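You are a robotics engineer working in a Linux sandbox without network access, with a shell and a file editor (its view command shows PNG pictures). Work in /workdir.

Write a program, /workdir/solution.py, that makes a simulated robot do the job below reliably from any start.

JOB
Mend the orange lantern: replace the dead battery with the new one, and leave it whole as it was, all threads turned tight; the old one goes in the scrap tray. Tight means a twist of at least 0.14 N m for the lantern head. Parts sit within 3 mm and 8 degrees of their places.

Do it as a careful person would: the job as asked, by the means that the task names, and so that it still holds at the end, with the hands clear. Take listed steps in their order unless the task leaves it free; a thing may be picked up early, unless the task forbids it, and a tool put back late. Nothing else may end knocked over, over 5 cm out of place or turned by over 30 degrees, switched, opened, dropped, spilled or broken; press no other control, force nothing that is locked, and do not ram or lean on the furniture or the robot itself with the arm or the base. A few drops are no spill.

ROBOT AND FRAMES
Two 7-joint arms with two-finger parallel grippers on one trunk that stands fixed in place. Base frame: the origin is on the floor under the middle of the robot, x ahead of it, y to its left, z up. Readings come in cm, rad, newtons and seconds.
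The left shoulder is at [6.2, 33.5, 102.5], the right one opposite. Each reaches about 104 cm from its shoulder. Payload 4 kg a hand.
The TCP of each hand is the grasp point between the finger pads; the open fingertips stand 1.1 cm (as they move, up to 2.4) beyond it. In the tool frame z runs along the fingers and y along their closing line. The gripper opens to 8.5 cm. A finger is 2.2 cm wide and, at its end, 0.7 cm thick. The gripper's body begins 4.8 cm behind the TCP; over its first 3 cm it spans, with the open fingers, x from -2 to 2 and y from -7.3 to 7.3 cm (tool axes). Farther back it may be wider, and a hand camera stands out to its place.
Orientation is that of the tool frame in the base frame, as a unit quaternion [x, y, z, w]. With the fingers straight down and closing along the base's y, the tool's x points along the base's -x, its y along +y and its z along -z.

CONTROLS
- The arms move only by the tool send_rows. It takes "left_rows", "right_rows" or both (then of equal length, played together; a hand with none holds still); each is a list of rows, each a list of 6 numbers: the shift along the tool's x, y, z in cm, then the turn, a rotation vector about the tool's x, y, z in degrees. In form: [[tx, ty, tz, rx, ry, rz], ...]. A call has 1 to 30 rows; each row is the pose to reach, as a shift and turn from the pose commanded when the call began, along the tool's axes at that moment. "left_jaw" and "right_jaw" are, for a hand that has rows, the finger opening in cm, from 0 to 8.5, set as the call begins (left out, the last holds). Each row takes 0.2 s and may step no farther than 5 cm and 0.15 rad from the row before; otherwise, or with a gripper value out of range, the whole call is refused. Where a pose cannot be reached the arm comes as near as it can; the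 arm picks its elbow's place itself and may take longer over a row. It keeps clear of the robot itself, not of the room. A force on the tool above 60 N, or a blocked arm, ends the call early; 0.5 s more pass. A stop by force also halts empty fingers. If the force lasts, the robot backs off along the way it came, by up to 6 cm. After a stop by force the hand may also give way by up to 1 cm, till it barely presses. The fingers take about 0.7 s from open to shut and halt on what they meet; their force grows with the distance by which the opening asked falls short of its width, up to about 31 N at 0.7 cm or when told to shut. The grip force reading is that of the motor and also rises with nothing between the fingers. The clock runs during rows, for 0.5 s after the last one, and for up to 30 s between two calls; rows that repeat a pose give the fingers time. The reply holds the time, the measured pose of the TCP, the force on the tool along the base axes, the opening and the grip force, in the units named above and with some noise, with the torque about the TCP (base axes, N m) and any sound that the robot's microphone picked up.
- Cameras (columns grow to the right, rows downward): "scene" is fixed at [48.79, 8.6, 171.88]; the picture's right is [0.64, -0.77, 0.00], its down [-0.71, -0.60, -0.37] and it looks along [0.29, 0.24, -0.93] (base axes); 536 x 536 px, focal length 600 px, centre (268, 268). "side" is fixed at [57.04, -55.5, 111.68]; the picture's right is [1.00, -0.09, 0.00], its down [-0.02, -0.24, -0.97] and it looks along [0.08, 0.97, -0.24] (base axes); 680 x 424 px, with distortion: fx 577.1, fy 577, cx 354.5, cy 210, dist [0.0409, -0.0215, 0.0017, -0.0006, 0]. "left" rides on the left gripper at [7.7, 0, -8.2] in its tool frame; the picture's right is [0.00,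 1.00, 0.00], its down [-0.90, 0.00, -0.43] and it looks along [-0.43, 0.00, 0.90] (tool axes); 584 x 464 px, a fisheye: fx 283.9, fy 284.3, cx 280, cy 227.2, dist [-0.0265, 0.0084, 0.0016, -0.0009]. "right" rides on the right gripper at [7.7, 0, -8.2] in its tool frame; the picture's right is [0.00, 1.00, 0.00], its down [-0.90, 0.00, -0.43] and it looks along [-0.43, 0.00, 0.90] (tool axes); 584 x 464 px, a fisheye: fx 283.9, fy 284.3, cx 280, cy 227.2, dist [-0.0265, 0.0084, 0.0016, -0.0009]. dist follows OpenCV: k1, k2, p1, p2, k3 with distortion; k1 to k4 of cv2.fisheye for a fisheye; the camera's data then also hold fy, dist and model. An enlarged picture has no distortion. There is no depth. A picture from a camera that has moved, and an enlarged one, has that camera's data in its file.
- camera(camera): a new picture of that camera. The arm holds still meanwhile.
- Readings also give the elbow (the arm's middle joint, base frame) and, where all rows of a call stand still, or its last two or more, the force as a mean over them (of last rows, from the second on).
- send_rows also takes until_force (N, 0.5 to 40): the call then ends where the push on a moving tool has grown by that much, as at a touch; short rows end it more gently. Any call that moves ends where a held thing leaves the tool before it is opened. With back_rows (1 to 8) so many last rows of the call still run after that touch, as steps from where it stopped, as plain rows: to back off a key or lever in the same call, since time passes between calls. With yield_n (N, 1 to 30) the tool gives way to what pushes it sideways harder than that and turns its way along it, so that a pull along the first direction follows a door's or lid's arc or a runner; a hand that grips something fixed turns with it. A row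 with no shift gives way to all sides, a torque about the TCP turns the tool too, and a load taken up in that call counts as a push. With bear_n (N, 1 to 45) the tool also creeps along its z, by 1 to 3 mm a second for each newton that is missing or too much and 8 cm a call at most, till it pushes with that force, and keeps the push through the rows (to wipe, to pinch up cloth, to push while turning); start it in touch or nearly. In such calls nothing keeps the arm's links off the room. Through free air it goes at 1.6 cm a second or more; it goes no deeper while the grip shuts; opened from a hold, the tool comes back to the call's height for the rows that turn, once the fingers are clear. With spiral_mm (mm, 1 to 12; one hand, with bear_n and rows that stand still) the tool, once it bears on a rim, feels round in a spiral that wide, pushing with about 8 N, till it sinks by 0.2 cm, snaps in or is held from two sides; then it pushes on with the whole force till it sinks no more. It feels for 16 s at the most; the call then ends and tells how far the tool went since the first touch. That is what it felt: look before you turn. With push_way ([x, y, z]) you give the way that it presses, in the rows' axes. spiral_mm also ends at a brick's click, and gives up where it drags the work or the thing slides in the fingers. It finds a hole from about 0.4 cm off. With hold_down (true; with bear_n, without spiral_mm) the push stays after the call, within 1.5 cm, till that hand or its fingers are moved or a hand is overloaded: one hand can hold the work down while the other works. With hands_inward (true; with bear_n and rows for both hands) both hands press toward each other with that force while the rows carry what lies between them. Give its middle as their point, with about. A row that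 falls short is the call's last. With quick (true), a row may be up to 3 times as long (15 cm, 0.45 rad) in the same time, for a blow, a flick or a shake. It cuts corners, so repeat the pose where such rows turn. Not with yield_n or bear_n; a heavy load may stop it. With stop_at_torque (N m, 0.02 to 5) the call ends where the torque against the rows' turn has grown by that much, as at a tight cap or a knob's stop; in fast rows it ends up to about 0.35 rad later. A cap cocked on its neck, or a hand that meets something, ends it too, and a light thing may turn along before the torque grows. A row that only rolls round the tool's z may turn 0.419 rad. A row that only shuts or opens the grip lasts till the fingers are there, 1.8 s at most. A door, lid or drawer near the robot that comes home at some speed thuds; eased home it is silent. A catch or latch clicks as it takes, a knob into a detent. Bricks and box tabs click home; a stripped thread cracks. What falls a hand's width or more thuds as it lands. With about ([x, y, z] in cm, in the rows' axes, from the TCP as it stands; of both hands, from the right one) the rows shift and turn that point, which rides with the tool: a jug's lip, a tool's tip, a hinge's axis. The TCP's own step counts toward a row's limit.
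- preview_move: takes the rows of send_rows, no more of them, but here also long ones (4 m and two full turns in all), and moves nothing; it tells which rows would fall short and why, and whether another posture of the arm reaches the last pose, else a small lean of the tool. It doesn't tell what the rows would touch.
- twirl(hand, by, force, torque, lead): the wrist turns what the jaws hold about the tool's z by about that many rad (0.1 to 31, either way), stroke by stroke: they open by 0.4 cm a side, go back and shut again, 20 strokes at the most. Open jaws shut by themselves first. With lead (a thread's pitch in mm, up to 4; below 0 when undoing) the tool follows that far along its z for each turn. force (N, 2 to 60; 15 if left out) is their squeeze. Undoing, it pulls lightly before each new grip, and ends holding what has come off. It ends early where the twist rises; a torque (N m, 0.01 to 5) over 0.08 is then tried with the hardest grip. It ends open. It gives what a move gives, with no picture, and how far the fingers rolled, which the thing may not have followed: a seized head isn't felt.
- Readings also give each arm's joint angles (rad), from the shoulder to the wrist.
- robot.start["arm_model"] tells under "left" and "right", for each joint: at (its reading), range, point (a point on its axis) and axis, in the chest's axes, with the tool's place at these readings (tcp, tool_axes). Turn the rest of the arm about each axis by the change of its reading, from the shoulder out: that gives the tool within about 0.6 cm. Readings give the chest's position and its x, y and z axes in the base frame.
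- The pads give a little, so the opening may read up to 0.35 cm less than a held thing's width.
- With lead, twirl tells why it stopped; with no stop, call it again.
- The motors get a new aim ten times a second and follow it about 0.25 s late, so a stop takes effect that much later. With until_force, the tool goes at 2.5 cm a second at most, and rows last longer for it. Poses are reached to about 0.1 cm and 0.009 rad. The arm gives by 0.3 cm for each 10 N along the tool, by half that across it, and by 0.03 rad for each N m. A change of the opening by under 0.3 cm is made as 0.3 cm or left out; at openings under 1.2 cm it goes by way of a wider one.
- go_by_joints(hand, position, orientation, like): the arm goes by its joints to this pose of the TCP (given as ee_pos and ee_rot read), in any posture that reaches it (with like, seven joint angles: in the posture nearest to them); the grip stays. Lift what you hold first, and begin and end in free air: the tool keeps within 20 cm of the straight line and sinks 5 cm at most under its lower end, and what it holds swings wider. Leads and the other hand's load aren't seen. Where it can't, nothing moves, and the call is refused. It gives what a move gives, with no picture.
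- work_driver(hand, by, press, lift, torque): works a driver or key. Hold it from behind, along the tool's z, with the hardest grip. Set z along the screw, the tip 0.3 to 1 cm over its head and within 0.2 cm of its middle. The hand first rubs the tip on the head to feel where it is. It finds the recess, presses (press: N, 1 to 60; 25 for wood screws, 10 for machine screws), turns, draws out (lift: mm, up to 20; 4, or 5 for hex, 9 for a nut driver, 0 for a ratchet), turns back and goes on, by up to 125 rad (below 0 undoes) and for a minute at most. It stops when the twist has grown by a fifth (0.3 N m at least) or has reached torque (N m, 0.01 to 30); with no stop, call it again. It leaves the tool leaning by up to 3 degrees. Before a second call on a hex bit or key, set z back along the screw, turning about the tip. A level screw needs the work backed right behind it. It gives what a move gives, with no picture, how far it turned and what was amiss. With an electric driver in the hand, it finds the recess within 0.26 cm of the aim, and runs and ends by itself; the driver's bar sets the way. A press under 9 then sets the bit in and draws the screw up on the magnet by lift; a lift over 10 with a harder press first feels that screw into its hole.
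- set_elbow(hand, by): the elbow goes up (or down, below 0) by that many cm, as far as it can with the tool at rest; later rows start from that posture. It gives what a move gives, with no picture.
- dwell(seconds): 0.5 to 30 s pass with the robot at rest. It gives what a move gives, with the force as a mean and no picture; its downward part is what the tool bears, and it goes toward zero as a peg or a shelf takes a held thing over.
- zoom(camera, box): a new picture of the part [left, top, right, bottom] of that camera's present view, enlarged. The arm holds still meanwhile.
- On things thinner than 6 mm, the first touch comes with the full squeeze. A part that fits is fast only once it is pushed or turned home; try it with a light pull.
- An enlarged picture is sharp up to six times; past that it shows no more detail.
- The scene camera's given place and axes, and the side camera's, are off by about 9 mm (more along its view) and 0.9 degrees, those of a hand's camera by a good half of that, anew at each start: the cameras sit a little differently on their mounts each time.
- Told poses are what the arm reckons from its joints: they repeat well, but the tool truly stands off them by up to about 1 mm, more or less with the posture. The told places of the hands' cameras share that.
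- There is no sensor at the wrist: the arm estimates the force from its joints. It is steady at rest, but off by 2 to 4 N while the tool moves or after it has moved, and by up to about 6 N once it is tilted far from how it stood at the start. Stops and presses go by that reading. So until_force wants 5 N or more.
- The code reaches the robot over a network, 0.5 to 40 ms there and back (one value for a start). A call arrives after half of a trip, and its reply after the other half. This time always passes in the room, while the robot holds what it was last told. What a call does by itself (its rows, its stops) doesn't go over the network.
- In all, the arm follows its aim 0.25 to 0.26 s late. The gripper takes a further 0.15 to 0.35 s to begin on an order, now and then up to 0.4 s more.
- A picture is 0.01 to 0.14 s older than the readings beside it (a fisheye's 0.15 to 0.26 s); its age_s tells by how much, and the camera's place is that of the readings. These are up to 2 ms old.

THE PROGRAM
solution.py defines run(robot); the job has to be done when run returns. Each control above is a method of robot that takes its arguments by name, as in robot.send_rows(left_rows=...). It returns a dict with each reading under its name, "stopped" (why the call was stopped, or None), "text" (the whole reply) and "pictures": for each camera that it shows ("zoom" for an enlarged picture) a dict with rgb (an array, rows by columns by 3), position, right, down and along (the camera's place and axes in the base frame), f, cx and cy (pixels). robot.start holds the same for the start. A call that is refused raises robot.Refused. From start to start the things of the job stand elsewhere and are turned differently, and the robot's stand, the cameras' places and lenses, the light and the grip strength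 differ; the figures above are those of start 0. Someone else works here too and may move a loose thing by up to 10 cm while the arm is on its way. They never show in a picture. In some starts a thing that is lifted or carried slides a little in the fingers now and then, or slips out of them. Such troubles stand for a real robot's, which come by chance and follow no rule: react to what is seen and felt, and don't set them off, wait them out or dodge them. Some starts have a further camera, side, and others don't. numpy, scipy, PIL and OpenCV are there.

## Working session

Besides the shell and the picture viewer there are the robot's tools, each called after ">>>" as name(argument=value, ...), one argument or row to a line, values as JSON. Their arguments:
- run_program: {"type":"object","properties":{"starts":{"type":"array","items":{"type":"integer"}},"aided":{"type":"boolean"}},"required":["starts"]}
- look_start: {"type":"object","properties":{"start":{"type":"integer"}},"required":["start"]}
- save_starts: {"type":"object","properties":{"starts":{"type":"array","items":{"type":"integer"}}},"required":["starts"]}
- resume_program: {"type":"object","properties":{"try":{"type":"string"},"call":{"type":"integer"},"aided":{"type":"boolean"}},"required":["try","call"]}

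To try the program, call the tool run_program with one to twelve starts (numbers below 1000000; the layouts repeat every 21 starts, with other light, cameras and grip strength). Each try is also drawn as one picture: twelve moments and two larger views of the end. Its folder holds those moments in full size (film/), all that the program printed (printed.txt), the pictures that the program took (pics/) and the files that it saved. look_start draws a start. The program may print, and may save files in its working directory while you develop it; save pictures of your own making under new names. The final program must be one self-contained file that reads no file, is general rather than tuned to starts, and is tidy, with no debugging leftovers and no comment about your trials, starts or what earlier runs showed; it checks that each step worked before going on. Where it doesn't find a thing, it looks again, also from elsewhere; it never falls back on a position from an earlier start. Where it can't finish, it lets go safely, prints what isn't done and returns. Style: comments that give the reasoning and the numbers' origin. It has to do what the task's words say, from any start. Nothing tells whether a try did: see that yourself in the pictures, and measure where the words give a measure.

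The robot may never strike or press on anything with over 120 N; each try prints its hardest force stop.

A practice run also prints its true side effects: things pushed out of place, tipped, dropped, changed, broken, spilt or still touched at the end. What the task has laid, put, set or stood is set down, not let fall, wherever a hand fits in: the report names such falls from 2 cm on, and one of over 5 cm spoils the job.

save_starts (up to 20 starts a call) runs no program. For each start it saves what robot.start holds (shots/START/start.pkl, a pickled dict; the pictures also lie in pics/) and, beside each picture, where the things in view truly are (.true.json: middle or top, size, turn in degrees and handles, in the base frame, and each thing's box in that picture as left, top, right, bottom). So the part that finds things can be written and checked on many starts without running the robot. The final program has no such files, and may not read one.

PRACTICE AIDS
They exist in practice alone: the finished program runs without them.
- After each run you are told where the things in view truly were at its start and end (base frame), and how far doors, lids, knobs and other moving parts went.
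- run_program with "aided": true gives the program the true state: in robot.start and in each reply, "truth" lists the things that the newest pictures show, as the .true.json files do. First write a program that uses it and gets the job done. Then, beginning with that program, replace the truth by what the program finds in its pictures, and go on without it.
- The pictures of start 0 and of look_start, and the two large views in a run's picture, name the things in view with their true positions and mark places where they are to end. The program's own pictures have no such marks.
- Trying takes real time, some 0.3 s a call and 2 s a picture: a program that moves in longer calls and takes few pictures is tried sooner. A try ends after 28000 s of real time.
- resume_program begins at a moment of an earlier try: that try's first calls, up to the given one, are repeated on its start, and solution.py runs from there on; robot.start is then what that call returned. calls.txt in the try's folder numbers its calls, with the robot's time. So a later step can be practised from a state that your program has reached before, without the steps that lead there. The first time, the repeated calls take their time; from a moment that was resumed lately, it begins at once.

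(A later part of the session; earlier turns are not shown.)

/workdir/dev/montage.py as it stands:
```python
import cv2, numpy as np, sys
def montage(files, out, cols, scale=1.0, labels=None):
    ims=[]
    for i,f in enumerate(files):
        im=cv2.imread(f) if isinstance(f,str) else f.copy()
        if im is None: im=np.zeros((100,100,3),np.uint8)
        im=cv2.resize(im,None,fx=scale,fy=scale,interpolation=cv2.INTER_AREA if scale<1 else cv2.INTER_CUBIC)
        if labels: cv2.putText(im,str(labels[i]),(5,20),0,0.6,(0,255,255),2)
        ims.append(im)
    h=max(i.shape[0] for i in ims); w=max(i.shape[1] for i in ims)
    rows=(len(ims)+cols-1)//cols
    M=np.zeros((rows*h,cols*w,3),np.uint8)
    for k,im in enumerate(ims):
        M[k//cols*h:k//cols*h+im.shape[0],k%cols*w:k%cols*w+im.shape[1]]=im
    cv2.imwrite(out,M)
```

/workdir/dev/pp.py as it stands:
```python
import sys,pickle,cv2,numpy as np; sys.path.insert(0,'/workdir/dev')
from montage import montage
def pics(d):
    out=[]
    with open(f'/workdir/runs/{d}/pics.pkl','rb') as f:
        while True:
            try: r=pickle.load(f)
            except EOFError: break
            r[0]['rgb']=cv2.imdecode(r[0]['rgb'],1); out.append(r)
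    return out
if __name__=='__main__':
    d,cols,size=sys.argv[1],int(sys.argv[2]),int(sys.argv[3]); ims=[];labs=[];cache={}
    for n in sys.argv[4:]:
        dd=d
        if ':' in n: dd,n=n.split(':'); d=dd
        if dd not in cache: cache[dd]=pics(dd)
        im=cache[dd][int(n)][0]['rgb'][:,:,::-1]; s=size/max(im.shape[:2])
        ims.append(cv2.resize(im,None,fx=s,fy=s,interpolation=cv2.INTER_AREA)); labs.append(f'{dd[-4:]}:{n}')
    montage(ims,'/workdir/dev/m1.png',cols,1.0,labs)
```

>>> run_program(
  starts=[210,213,217,214],
  aided=true,
)

```text
start 210: the program ran to its end; ended at 552 s after 362 calls; force stops 0; side effects: none; picture: runs/027_start210/film.png
truly, at the start (base frame, cm): lantern body middle [68.7, 36.7, 76.9], turned -90.0 degrees; new battery middle [59.9, 41.2, 77.1], turned -86.0 degrees; reflector cup middle [68.7, 36.7, 83.3], turned -90.0 degrees; thick lens middle [68.7, 36.7, 85.0], turned -90.0 degrees; lantern head middle [68.7, 36.7, 82.5], turned -90.0 degrees; scrap tray inside top [81.2, 21.0, 74.4], turned -90.0 degrees; duster middle [63.8, 8.0, 75.6], its own corners [[55.3, 17.1, 74.6], [53.4, -1.1, 74.5], [74.4, -1.0, 74.5], [74.6, 17.1, 74.5]], 54% lying open; rag dish middle [64.0, 8.0, 75.1], turned -90.0 degrees
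truly, at the end (base frame, cm): lantern body middle [65.8, 24.2, 76.9], turned 88.0 degrees; new battery middle [65.7, 24.2, 78.3], turned 88.0 degrees; reflector cup middle [65.8, 24.2, 83.3], turned 87.0 degrees; thick lens middle [65.8, 24.2, 85.0], turned 87.0 degrees; lantern head middle [65.7, 24.2, 83.1], turned -101.0 degrees; dead battery middle [80.2, 21.1, 77.5], turned 171.0 degrees; scrap tray inside top [81.2, 21.0, 74.4], turned -90.0 degrees; duster middle [63.8, 8.0, 75.6], its own corners [[55.3, 17.1, 74.6], [53.4, -1.1, 74.5], [74.4, -1.0, 74.5], [74.6, 17.1, 74.5]], 54% lying open; scrap tray middle [81.2, 21.0, 75.5], turned -90.0 degrees; rag dish middle [64.0, 8.0, 75.1], turned -90.0 degrees; lantern leaflet middle [101.7, 21.4, 87.3], turned -88.0 degrees
Looking again: the new battery has slipped from the fingers.
Stopped: the lantern isn't to be found on the bench. Not done: screwing the head on tight.

start 213: the program ran to its end; ended at 283 s after 178 calls; force stops 0; side effects: none; picture: runs/027_start213/film.png
truly, at the start (base frame, cm): lantern body middle [68.8, 33.3, 76.9], turned -158.0 degrees; new battery middle [71.4, 23.7, 77.1], turned -112.0 degrees; reflector cup middle [68.8, 33.3, 83.3], turned -158.0 degrees; thick lens middle [68.8, 33.3, 85.0], turned -158.0 degrees; lantern head middle [68.8, 33.3, 82.5], turned -158.0 degrees; scrap tray inside top [86.2, 21.0, 74.4], turned -90.0 degrees; card holder middle [47.0, 86.2, 74.9], turned 0.0 degrees
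truly, at the end (base frame, cm): lantern body middle [69.2, 33.4, 76.9], turned -156.0 degrees; new battery middle [71.4, 23.7, 77.1], turned -112.0 degrees; contact cap middle [59.6, 27.0, 75.1], turned -156.0 degrees; reflector cup middle [59.6, 27.1, 77.5], turned -156.0 degrees; thick lens middle [59.6, 27.0, 79.2], turned -156.0 degrees; lantern head middle [61.1, 41.5, 77.6], turned -176.0 degrees; dead battery middle [75.2, 48.7, 75.7], turned -90.0 degrees; scrap tray inside top [86.2, 21.0, 74.4], turned -90.0 degrees; scrap tray middle [86.2, 21.0, 75.5], turned -90.0 degrees; lantern leaflet middle [107.0, 30.8, 87.3], turned -87.0 degrees
Looking again: the dead battery has slipped from the fingers.
Stopped: the dead battery isn't to be found on the bench. Not done: putting the dead battery in the scrap tray, putting the new battery in, putting the stack back, screwing the head on tight.

start 217: the program ran to its end; ended at 301 s after 194 calls; force stops 0; side effects: none; picture: runs/027_start217/film.png
truly, at the start (base frame, cm): lantern body middle [62.0, 33.9, 76.9], turned -118.0 degrees; new battery middle [52.2, 37.8, 77.1], turned 175.0 degrees; reflector cup middle [62.0, 33.9, 83.3], turned -118.0 degrees; thick lens middle [62.0, 33.9, 85.0], turned -118.0 degrees; lantern head middle [62.0, 33.9, 82.5], turned -118.0 degrees; scrap tray inside top [81.2, 21.0, 74.4], turned -90.0 degrees; duster middle [63.8, 8.0, 75.6], its own corners [[55.3, 17.1, 74.6], [53.4, -1.1, 74.5], [74.4, -1.0, 74.5], [74.6, 17.1, 74.5]], 54% lying open; rag dish middle [64.0, 8.0, 75.1], turned -90.0 degrees
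truly, at the end (base frame, cm): lantern body middle [62.3, 33.7, 76.9], turned -116.0 degrees; new battery middle [68.1, 20.4, 76.1], turned 179.0 degrees; contact cap middle [55.0, 24.5, 75.1], turned -125.0 degrees; reflector cup middle [55.1, 24.5, 77.5], turned -126.0 degrees; thick lens middle [55.0, 24.5, 79.2], turned -126.0 degrees; lantern head middle [71.6, 40.6, 77.6], turned 163.0 degrees; dead battery middle [80.3, 21.0, 77.5], turned 171.0 degrees; scrap tray inside top [81.2, 21.0, 74.4], turned -90.0 degrees; duster middle [63.7, 7.7, 75.6], its own corners [[55.4, 16.9, 74.5], [53.3, -1.4, 74.5], [74.3, -1.4, 74.5], [74.6, 16.7, 74.5]], 53% lying open; scrap tray middle [81.2, 21.0, 75.5], turned -90.0 degrees; rag dish middle [64.0, 7.7, 75.1], turned -91.0 degrees; lantern leaflet middle [101.0, 34.5, 87.3], turned -87.0 degrees
Looking again: the new battery has slipped from the fingers.
Stopped: the new battery isn't to be found on the bench. Not done: standing the new battery up, putting the new battery in, putting the stack back, screwing the head on tight.

start 214: the program ran to its end; ended at 347 s after 229 calls; force stops 0; side effects: none; picture: runs/027_start214/film.png
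truly, at the start (base frame, cm): lantern body middle [66.8, -22.3, 76.9], turned -136.0 degrees; new battery middle [76.9, -26.5, 77.1], turned 2.0 degrees; reflector cup middle [66.8, -22.3, 83.3], turned -136.0 degrees; thick lens middle [66.8, -22.3, 85.0], turned -136.0 degrees; lantern head middle [66.8, -22.3, 82.5], turned -136.0 degrees; scrap tray inside top [69.6, -39.8, 74.4], turned 163.0 degrees; duster middle [50.7, -46.5, 75.6], its own corners [[51.2, -34.1, 74.6], [37.0, -45.6, 74.5], [51.9, -60.4, 74.5], [64.8, -47.7, 74.5]], 54% lying open; rag dish middle [50.9, -46.7, 75.1], turned -135.0 degrees; scrap tray middle [69.6, -39.8, 75.5], turned 163.0 degrees
truly, at the end (base frame, cm): lantern body middle [67.0, -22.2, 76.9], turned -133.0 degrees; new battery middle [74.9, -29.6, 75.1], turned -127.0 degrees; contact cap middle [71.0, -53.9, 75.1], turned 157.0 degrees; light puck middle [71.0, -53.9, 76.8], turned 157.0 degrees; reflector cup middle [71.0, -53.9, 77.5], turned 157.0 degrees; thick lens middle [71.0, -54.0, 79.2], turned 157.0 degrees; lantern head middle [57.5, -28.4, 77.6], turned 49.0 degrees; dead battery middle [68.7, -39.7, 77.5], turned 174.0 degrees; scrap tray inside top [69.7, -39.8, 74.4], turned 163.0 degrees; scrap tray middle [69.7, -39.8, 75.5], turned 163.0 degrees; duster middle [50.7, -46.5, 75.6], its own corners [[51.2, -34.1, 74.6], [37.0, -45.6, 74.5], [51.9, -60.4, 74.5], [64.8, -47.7, 74.5]], 54% lying open; rag dish middle [50.9, -46.7, 75.1], turned -135.0 degrees; lantern leaflet middle [85.7, -63.3, 87.3], turned -132.0 degrees
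Looking again: the new battery has slipped from the fingers.
Stopped: the new battery couldn't be gripped. Not done: standing the new battery up, putting the new battery in, putting the stack back, screwing the head on tight.
```

```bash
cd /workdir; sed -n '/INJECT/,$p' runs/027_start210/log.txt | cut -c1-175
```

```text
 229.4 c145    INJECT topple new battery [58.   41.5  73.99]
 238.2 c150    !! pick Lost the new battery has slipped from the fingers
 238.2 c150   !! put_on Lost the new battery has slipped from the fingers
 238.2 c150  !! put_battery_in Lost the new battery has slipped from the fingers
 238.2 c150 recover new batt
 238.2 c150  put_down_here
 238.2 c150   let_go new batt
 240.7 c152  locate new batt
 244.2 c154   match lantern 1 q=0.51 [68.9  36.51 73.99] yaw -87.0 [ 0.   -0.   -0.19]  err[ 0.   -0.01] tyaw -87.0 pic 49
 244.2 c154   match lantern 1 q=0.95 [68.9  36.51 73.99] yaw -87.0   err[ 0.   -0.01] tyaw -87.0 pic 49
 244.2 c154   match lantern 1 q=0.36 [68.9  36.51 73.99] yaw -87.0 [ 0.06 -0.01  4.59]  err[ 0.   -0.01] tyaw -87.0 pic 49
 244.2 c154   match lantern 1 q=0.95 [68.9  36.51 73.99] yaw -87.0   err[ 0.   -0.01] tyaw -87.0 pic 49
 244.2 c154 stand_up new batt
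 244.2 c154  likeliest . [61.09 41.68 73.99]
 247.4 c157   match new batt 6 q=0.46 [54.02 41.5  73.99] yaw 93.4   err[-1.92 -0.2 ] tyaw -88.0 pic 50
 247.4 c157   match new batt 18 q=0.73 [52.07 41.36 73.99] yaw -177.9   err[ 0.03 -0.06] tyaw -88.0 pic 50
 253.1 c159   match new batt 6 q=0.50 [53.44 41.82 73.99] yaw 177.7   err[-1.34 -0.52] tyaw -88.0 pic 51
 253.1 c159   match new batt 18 q=0.89 [51.99 41.26 73.99] yaw -178.4   err[0.11 0.04] tyaw -88.0 pic 51
 262.6 c162   match new batt 3 q=0.00 [53.44 41.82 73.99] yaw 177.7   err[-1.34 -0.52] tyaw -88.0 pic 52
 262.6 c162   match new batt 12 q=0.62 [52.17 41.22 73.99] yaw -177.5   err[-0.07  0.08] tyaw -88.0 pic 52
 262.6 c162  pick new batt
 262.6 c162   grip new batt . 0.00
 262.6 c162    find new batt . 5.30
 267.9 c164     match new batt 7 q=0.71 [52.06 41.31 73.99] yaw -177.8   err[ 0.04 -0.01] tyaw -88.0 pic 53
 271.1 c167    match new batt 7 q=0.79 [51.99 41.29 73.99] yaw -177.7   err[0.11 0.01] tyaw -88.0 pic 54
 271.1 c167    take new batt -177.78 0.00
 279.3 c174     hold ref [ 0.01 -0.    0.01 -0.07] 0.77 gap 3.49 T[ 0.11  0.07 -1.99] pic 55
 279.3 c174    take -> True gap 3.49 [0.02 0.   2.57]
 279.3 c174   lift
 282.4 c177    hold same gap 3.49 T[ 0.05  0.05 -2.03] pic 56
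 282.4 c179  free_spot -> [58.   41.5  73.99]
 282.4 c179  set_down [58.   41.5  73.99] -120.71
 282.4 c179   carry [58.   41.5  73.99] -120.71
 285.1 c181    hold same gap 3.49 T[ 0.04  0.09 -2.02] pic 59
 289.1 c183    hold same gap 3.49 T[ 0.    0.16 -1.98] pic 60
 291.1 c184   lower -> 0.02
 291.1 c184   let_go new batt
 293.6 c186  grip new batt . 50
 293.6 c186   find new batt . 5.30
 295.3 c188    match new batt 7 q=0.70 [57.95 41.59 73.99] yaw -120.3   err[0.05 0.01] tyaw -30.0 pic 61
 301.9 c191   match new batt 7 q=0.58 [57.93 41.59 73.99] yaw -120.3   err[0.07 0.01] tyaw -30.0 pic 62
 301.9 c191   take new batt -120.28 50
 305.6 c194    hold ref [ 0.02 -0.07  0.05 -1.16] 0.72 gap 3.49 T[ 0.06  0.02 -1.99] pic 63
 305.6 c194   take -> True gap 3.49 [-1.18  0.    2.68]
 305.6 c195  hold ref [0. 0. 0. 0.] 0.72 gap 3.49 T[-1.49 -2.61 -3.08] pic 64
 305.6 c195  lift
 308.6 c198   hold same gap 3.49 T[-1.55 -2.56 -3.12] pic 65
 308.6 c198  park
 308.6 c200   free_spot -> [58.   41.5  73.99]
 308.6 c200   set_down [58.   41.5  73.99] -250.45
 308.6 c200    carry [58.   41.5  73.99] -250.45
 316.4 c203     hold same gap 3.49 T[-0.01  0.03 -0.02] pic 68
 320.3 c205     hold same gap 3.49 T[0.06 0.03 0.01] pic 69
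 322.5 c206    lower -> 0.08
 322.5 c206    let_go new batt
 324.9 c208 put_battery_in
 324.9 c208  put_on new batt
 324.9 c208   pick new batt None
 324.9 c208    grip new batt . 0.00
 324.9 c208     find new batt . 4.00
 329.5 c210      match new batt 4 q=0.84 [57.98 41.46 73.99] yaw -160.5   err[0.02 0.04] tyaw -161.0 pic 70
 331.9 c213     match new batt 4 q=0.74 [57.93 41.45 73.99] yaw -160.4   err[0.07 0.05] tyaw -161.0 pic 71
 331.9 c213     take new batt -160.53 0.00
 338.5 c219      hold ref [-0.   -0.02  0.03 -0.9 ] 0.80 gap 2.2 T[0.07 0.05 0.01] pic 72
 338.5 c219     take -> True gap 2.2 [-0.05  0.    7.28]
 338.5 c219    lift
 341.6 c222     hold same gap 2.2 T[0.08 0.05 0.  ] pic 73
 341.6 c222   fit_in .
 341.6 c222    find lantern .
 344.6 c224     match lantern 4 q=0.85 [68.88 36.46 73.99] yaw -87.1   err[0.02 0.04] tyaw -87.0 pic 74
 344.6 c224    carry [68.88 36.46 80.39] -87.09
 346.6 c226     hold same gap 2.2 T[ 0.04  0.16 -0.01] pic 75
 348.6 c228     hold same gap 2.2 T[-0.04  0.17 -0.01] pic 76
 348.6 c229       fit [ 0.01 -0.05  0.04] 1.00
 348.6 c229    body_offset -> [ 0.01 -0.05  0.04]
 360.6 c237    lower -> 0.01
 360.6 c237   let_go new batt
 362.7 c239   locate new batt
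 366.0 c241    match lantern 1 q=0.88 [68.85 36.48 73.99] yaw -87.4 [ 0.01  0.02 -0.04]  err[0.05 0.12] tyaw -87.0 pic 78
 366.0 c241    match lantern 1 q=0.58 [68.85 36.47 73.99] yaw -86.9   err[0.05 0.13] tyaw -87.0 pic 78
 366.0 c241    match lantern 1 q=0.45 [68.85 36.48 73.99] yaw -87.4 [-0.29 -0.04  4.66]  err[0.05 0.12] tyaw -87.0 pic 78
 366.0 c241    match lantern 1 q=0.88 [68.85 36.48 73.99] yaw -87.4 [ 0.01  0.02 -0.04]  err[0.05 0.12] tyaw -87.0 pic 78
 366.0 c241 put_stack_on
 366.0 c241  put_on cap with -186.28
 366.0 c241   pick cap with -186.28
 366.0 c241    grip cap with . 0.00
 366.0 c241     find cap with . 6.60
 368.1 c243      match cap with 2 q=0.77 [56.53 30.09 73.99] yaw -96.8   err[0.07 0.01] tyaw -97.0 pic 79
 370.5 c246     match cap with 2 q=0.84 [56.55 30.08 73.99] yaw -96.8   err[0.05 0.02] tyaw -97.0 pic 80
 370.5 c246     take cap with -186.28 0.00
 381.2 c254      hold ref [ 0.03  0.02 -0.08 -0.43] 0.82 gap 4.8 T[0.05 0.06 0.01] pic 81
 381.2 c254     take -> True gap 4.8 [-0.06  0.    2.61]
 381.2 c254    lift
 384.3 c257     hold same gap 4.8 T[0.03 0.05 0.02] pic 82
 384.3 c257   fit_in .
 384.3 c257    find lantern .
 386.3 c259     match lantern 4 q=0.94 [68.89 36.5  73.99] yaw -87.4 [ 0.02  0.02 -0.  ]  err[0.01 0.1 ] tyaw -87.0 pic 83
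 386.3 c259    carry [68.89 36.5  82.09] -176.88
 388.7 c261     hold same gap 4.8 T[0.04 0.1  0.04] pic 84
 389.9 c263     hold same gap 4.8 T[0.03 0.09 0.05] pic 85
 389.9 c264       fit [-0.01 -0.02  0.02] 0.99
 389.9 c264    body_offset -> [-0.01 -0.02  0.02]
 399.4 c271    lower -> 0.01
 399.4 c271   let_go cap with
 402.3 c273   locate cap with
 403.4 c275    match lantern 1 q=0.87 [68.88 36.49 73.99] yaw -87.4 [-0.01  0.   -0.02]  err[0.02 0.11] tyaw -87.0 pic 87
 403.4 c275    match lantern 1 q=0.40 [68.88 36.49 73.99] yaw -88.4 [ 0.01  0.01 -0.21]  err[0.02 0.11] tyaw -87.0 pic 87
 403.4 c275    match lantern 1 q=0.44 [68.88 36.49 73.99] yaw -87.4 [ 0.2  -0.01  1.49]  err[0.02 0.11] tyaw -87.0 pic 87
 403.4 c275    match lantern 1 q=0.87 [68.88 36.49 73.99] yaw -87.4 [-0.01  0.   -0.02]  err[0.02 0.11] tyaw -87.0 pic 87
 403.4 c275 screw_head_on
 403.4 c275  pick head
 403.4 c275   grip head . 0.00
 403.4 c275    find head . 7.50
 406.3 c277     match head 2 q=0.95 [67.48 24.95 73.99] yaw -51.4   err[0.12 0.05] tyaw -115.0 pic 88
 408.6 c280    match head 2 q=0.97 [67.51 24.96 73.99] yaw -51.4   err[0.09 0.04] tyaw -115.0 pic 89
 408.6 c280    take head -237.45 0.00
 418.2 c287     hold ref [ 0.01  0.03 -0.04 -0.  ] 0.86 gap 5.6 T[ 0.08  0.03 -0.01] pic 90
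 418.2 c287    take -> True gap 5.6 [0.02 0.   4.77]
 418.2 c287   lift
 421.9 c290    hold same gap 5.6 T[0.09 0.11 0.01] pic 91
 421.9 c290  fit_in . 0.60 0.20
 421.9 c290   find lantern .
 428.8 c293    match lantern 2 q=0.84 [68.89 36.43 73.99] yaw -87.4 [-0.05  0.03  0.04]  err[0.01 0.17] tyaw -87.0 pic 92
 428.8 c293   carry [68.89 36.43 86.29] -36.87
 430.7 c295    hold same gap 5.6 T[ 0.03  0.12 -0.02] pic 93
 431.8 c297    hold same gap 5.6 T[-0.04  0.06  0.08] pic 94
 431.8 c298      fit [0.02 0.02 0.05] 0.96
 431.8 c298   body_offset -> [0.02 0.02 0.05]
 443.0 c304   lower -> 0.42
 460.1 c305     EXTRA ['the left tool went since the first touch: [-0.12, -0.1, 0.06]']
 461.3 c306   lower -> 0.42
 478.4 c307     EXTRA ['the left tool went since the first touch: [0.08, 0.12, 0.0]']
 479.7 c308   lower -> 0.40
 482.8 c309   find lantern .
 484.5 c311    match lantern 2 q=0.00 [68.89 36.43 73.99] yaw -87.4 [-0.05  0.03  0.04]  err[ 4.71 -3.43] tyaw -84.0 pic 96
 484.5 c311    search lantern
 484.5 c312     match lantern 0 q=0.00 [68.89 36.43 73.99] yaw -87.4 [-0.05  0.03  0.04]  err[ 4.71 -3.53] tyaw -84.0 pic 97
 491.2 c316     match lantern 1 q=0.00 [68.89 36.43 73.99] yaw -87.4 [-0.05  0.03  0.04]  err[0.11 0.07] tyaw 136.0 pic 98
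 495.8 c318     match lantern 0 q=0.00 [68.89 36.43 73.99] yaw -87.4 [-0.05  0.03  0.04]  err[0.01 0.17] tyaw -104.0 pic 99
 503.8 c321     match lantern 0 q=0.00 [68.89 36.43 73.99] yaw -87.4 [-0.05  0.03  0.04]  err[ 0.01 -0.03] tyaw 16.0 pic 100
 508.6 c324     match lantern 0 q=0.00 [68.89 36.43 73.99] yaw -87.4 [-0.05  0.03  0.04]  err[-26.79  -3.33] tyaw 119.0 pic 101
 508.6 c324    !! find GiveUp the lantern isn't to be found on the bench
 508.6 c324   !! fit_in GiveUp the lantern isn't to be found on the bench
 508.6 c324  !! screw_head_on GiveUp the lantern isn't to be found on the bench
 508.6 c324 withdraw
 508.6 c324  park
 508.6 c326   free_spot -> [55.5  33.   73.99]
 508.6 c326   set_down [55.5  33.   73.99] -204.01
 508.6 c326    carry [55.5  33.   73.99] -204.01
 512.3 c328     hold SLID [ 0.   -0.03  0.46  0.2 ] 0.93 gap 5.6 T[0.02 0.01 0.09] pic 104
 516.3 c330     hold same gap 5.6 T[0.05 0.07 0.09] pic 105
 516.3 c330    descend -> False
 517.5 c332     hold same gap 5.6 T[0.   0.06 0.09] pic 106
 517.5 c332    descend -> False
 517.5 c332    lift
 520.4 c335     hold same gap 5.6 T[-0.02  0.03  0.02] pic 107
 520.4 c337   free_spot -> [56.   23.5  73.99]
 520.4 c337   set_down [56.   23.5  73.99] -204.24
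 520.4 c337    carry [56.   23.5  73.99] -204.24
 522.9 c339     hold same gap 5.6 T[0.08 0.05 0.01] pic 110
 527.1 c341     hold same gap 5.6 T[0.02 0.08 0.08] pic 111
 527.1 c341    descend -> False
 528.2 c343     hold same gap 5.6 T[0.02 0.06 0.08] pic 112
 528.2 c343    descend -> False
 528.2 c343    lift
 531.1 c346     hold same gap 5.6 T[0.03 0.09 0.03] pic 113
 531.1 c348   free_spot -> [65.5  24.   73.99]
 531.1 c348   set_down [65.5  24.   73.99] -224.24
 531.1 c348    carry [65.5  24.   73.99] -224.24
 533.6 c350     hold same gap 5.6 T[0.03 0.04 0.07] pic 116
 537.9 c352     hold same gap 5.6 T[0.02 0.01 0.08] pic 117
 537.9 c352    descend -> False
 539.0 c354     hold same gap 5.6 T[0.03 0.01 0.08] pic 118
 539.0 c354    descend -> False
 539.0 c354    lift
 542.0 c357     hold same gap 5.6 T[0.05 0.09 0.07] pic 119
 542.0 c357   !! park GiveUp the head couldn't be set down
 542.0 c357  put_down_here
 547.6 c359   let_go head
 551.8 c362 END 1
```

View /workdir/runs/027_start210/film.png

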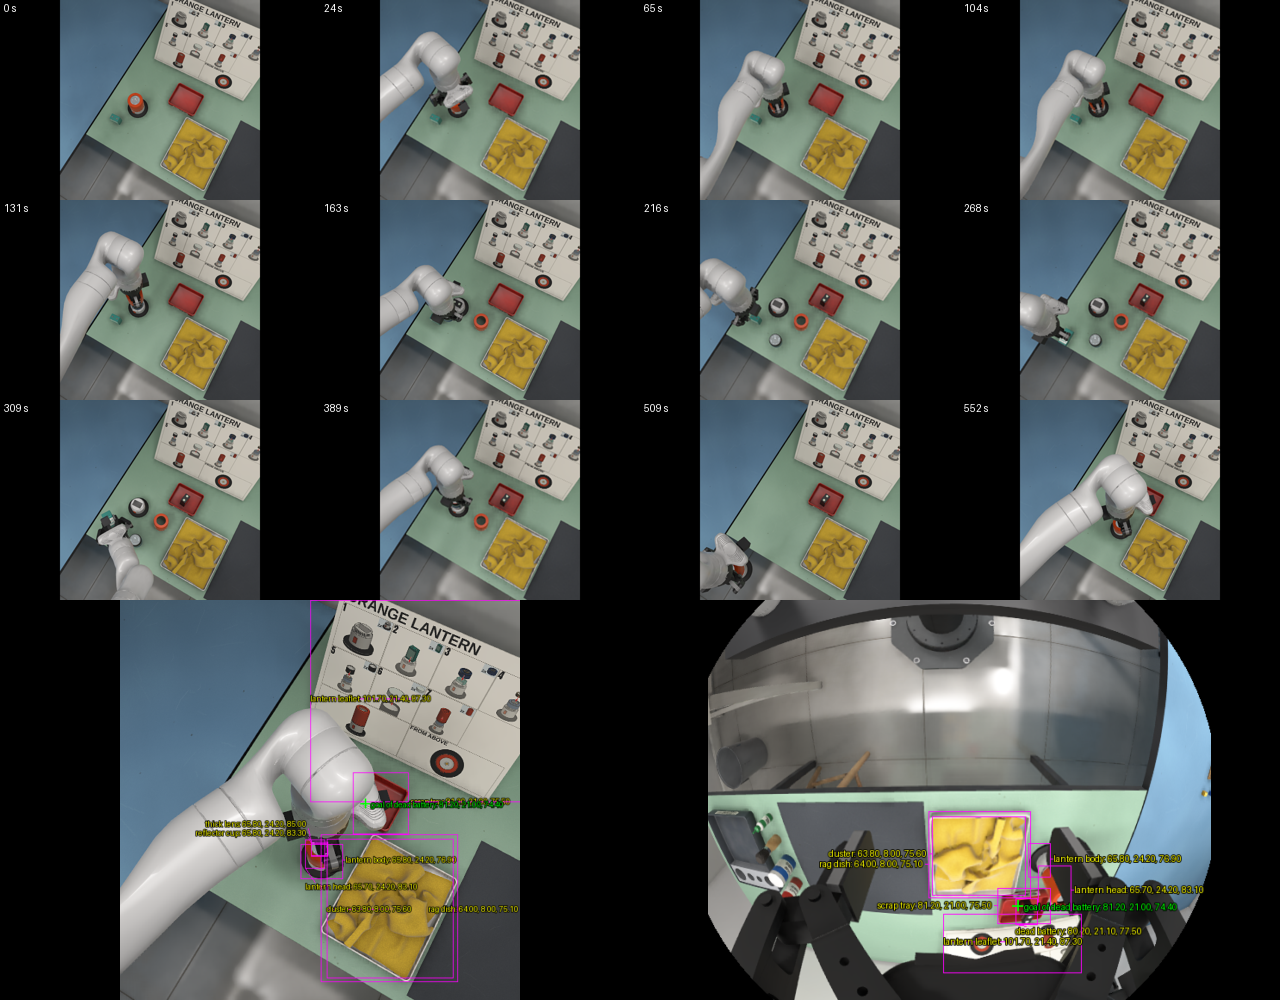

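```bash
cd /workdir; sed -n '/INJECT/,$p' runs/027_start214/log.txt | cut -c1-175 | tail -n +12; python dev/pp.py 027_start214 3 520 50 51 52 54 55 56
```

```text
 240.5 c155   match lantern 1 q=0.94 [ 67.01 -22.16  73.95] yaw 46.8   err[-0.01 -0.04] tyaw -133.0 pic 49
 240.5 c155 stand_up new batt
 240.5 c155  likeliest . [ 75.08 -32.69  73.95]
 243.7 c158   match new batt 3 q=0.47 [ 72.87 -29.77  73.95] yaw 80.6   err[-1.97  0.27] tyaw -100.0 pic 50
 243.7 c158   match new batt 6 q=0.89 [ 70.97 -29.39  73.95] yaw 170.4   err[-0.07 -0.11] tyaw -100.0 pic 50
 248.8 c160   match new batt 3 q=0.51 [ 72.18 -29.72  73.95] yaw 80.5   err[-1.28  0.22] tyaw -100.0 pic 51
 248.8 c160   match new batt 12 q=0.80 [ 70.84 -29.51  73.95] yaw 170.0   err[0.06 0.01] tyaw -100.0 pic 51
 257.9 c163   match new batt 3 q=0.36 [ 72.27 -30.54  73.95] yaw 87.8   err[-1.37  1.04] tyaw -100.0 pic 52
 257.9 c163   match new batt 12 q=0.74 [ 70.97 -29.58  73.95] yaw 170.3   err[-0.07  0.08] tyaw -100.0 pic 52
 257.9 c163  pick new batt
 257.9 c163   grip new batt . 0.00
 257.9 c163    find new batt . 5.30
 262.9 c165     match new batt 7 q=0.71 [ 70.93 -29.5   73.95] yaw 170.2   err[-0.03  0.  ] tyaw -100.0 pic 53
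 266.1 c168    match new batt 7 q=0.79 [ 70.91 -29.51  73.95] yaw 170.2   err[-0.01  0.01] tyaw -100.0 pic 54
 266.1 c168    take new batt 170.19 0.00
 276.0 c176     hold ref [-0.    0.   -0.    0.01] 0.86 gap 3.48 T[-0.01  0.02 -1.95] pic 55
 276.0 c176    take -> True gap 3.48 [0.02 0.   2.57]
 276.0 c176   lift
 279.1 c179    hold same gap 3.48 T[ 0.03  0.05 -1.98] pic 56
 279.1 c181  free_spot -> [ 75.   -29.5   73.95]
 279.1 c181  set_down [ 75.   -29.5   73.95] 142.89
 279.1 c181   carry [ 75.   -29.5   73.95] 142.89
 281.1 c183    hold same gap 3.48 T[ 0.02 -0.01 -1.95] pic 59
 285.0 c185    hold same gap 3.48 T[-0.05  0.   -1.97] pic 60
 287.3 c186   lower -> -0.02
 287.3 c186   let_go new batt
 289.7 c188  grip new batt . 50
 289.7 c188   find new batt . 5.30
 291.5 c190    match new batt 7 q=0.73 [ 74.95 -29.54  73.95] yaw 143.0   err[-0.05 -0.06] tyaw -127.0 pic 61
 296.1 c193   match new batt 7 q=0.72 [ 75.   -29.56  73.95] yaw 143.0   err[-0.1  -0.04] tyaw -127.0 pic 62
 296.1 c193   take new batt 143.00 50
 298.0 c194    let_go new batt
 299.9 c196   take -> False
 299.9 c196   find new batt . 5.30
 302.4 c198    match new batt 7 q=0.72 [ 74.95 -29.55  73.95] yaw 143.0   err[-0.05 -0.05] tyaw -127.0 pic 63
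 308.3 c201   match new batt 7 q=0.61 [ 74.96 -29.53  73.95] yaw 143.0   err[-0.06 -0.07] tyaw -127.0 pic 64
 308.3 c201   take new batt 142.99 50
 310.3 c202    let_go new batt
 312.2 c204   take -> False
 312.2 c204   find new batt . 5.30
 314.7 c206    match new batt 7 q=0.71 [ 74.95 -29.55  73.95] yaw 143.0   err[-0.05 -0.05] tyaw -127.0 pic 65
 319.2 c209   match new batt 7 q=0.61 [ 74.95 -29.51  73.95] yaw 143.0   err[-0.05 -0.09] tyaw -127.0 pic 66
 319.2 c209   take new batt 142.98 50
 321.2 c210    let_go new batt
 323.2 c212   take -> False
 323.2 c212   find new batt . 5.30
 325.8 c214    match new batt 7 q=0.71 [ 74.95 -29.56  73.95] yaw 143.0   err[-0.05 -0.04] tyaw -127.0 pic 67
 330.4 c217   match new batt 7 q=0.77 [ 74.98 -29.54  73.95] yaw 143.0   err[-0.08 -0.06] tyaw -127.0 pic 68
 330.4 c217   take new batt 142.98 50
 332.4 c218    let_go new batt
 334.3 c220   take -> False
 334.3 c220   find new batt . 5.30
 336.8 c222    match new batt 7 q=0.74 [ 74.96 -29.54  73.95] yaw 143.0   err[-0.06 -0.06] tyaw -127.0 pic 69
 341.1 c225   match new batt 7 q=0.60 [ 74.95 -29.54  73.95] yaw 143.1   err[-0.05 -0.06] tyaw -127.0 pic 70
 341.1 c225   take new batt 142.99 50
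 342.9 c226    let_go new batt
 344.8 c228   take -> False
 344.8 c228   !! grip GiveUp the new battery couldn't be gripped
 344.8 c228  !! stand_up GiveUp the new battery couldn't be gripped
 344.8 c228 withdraw
 347.4 c229 END 4
```

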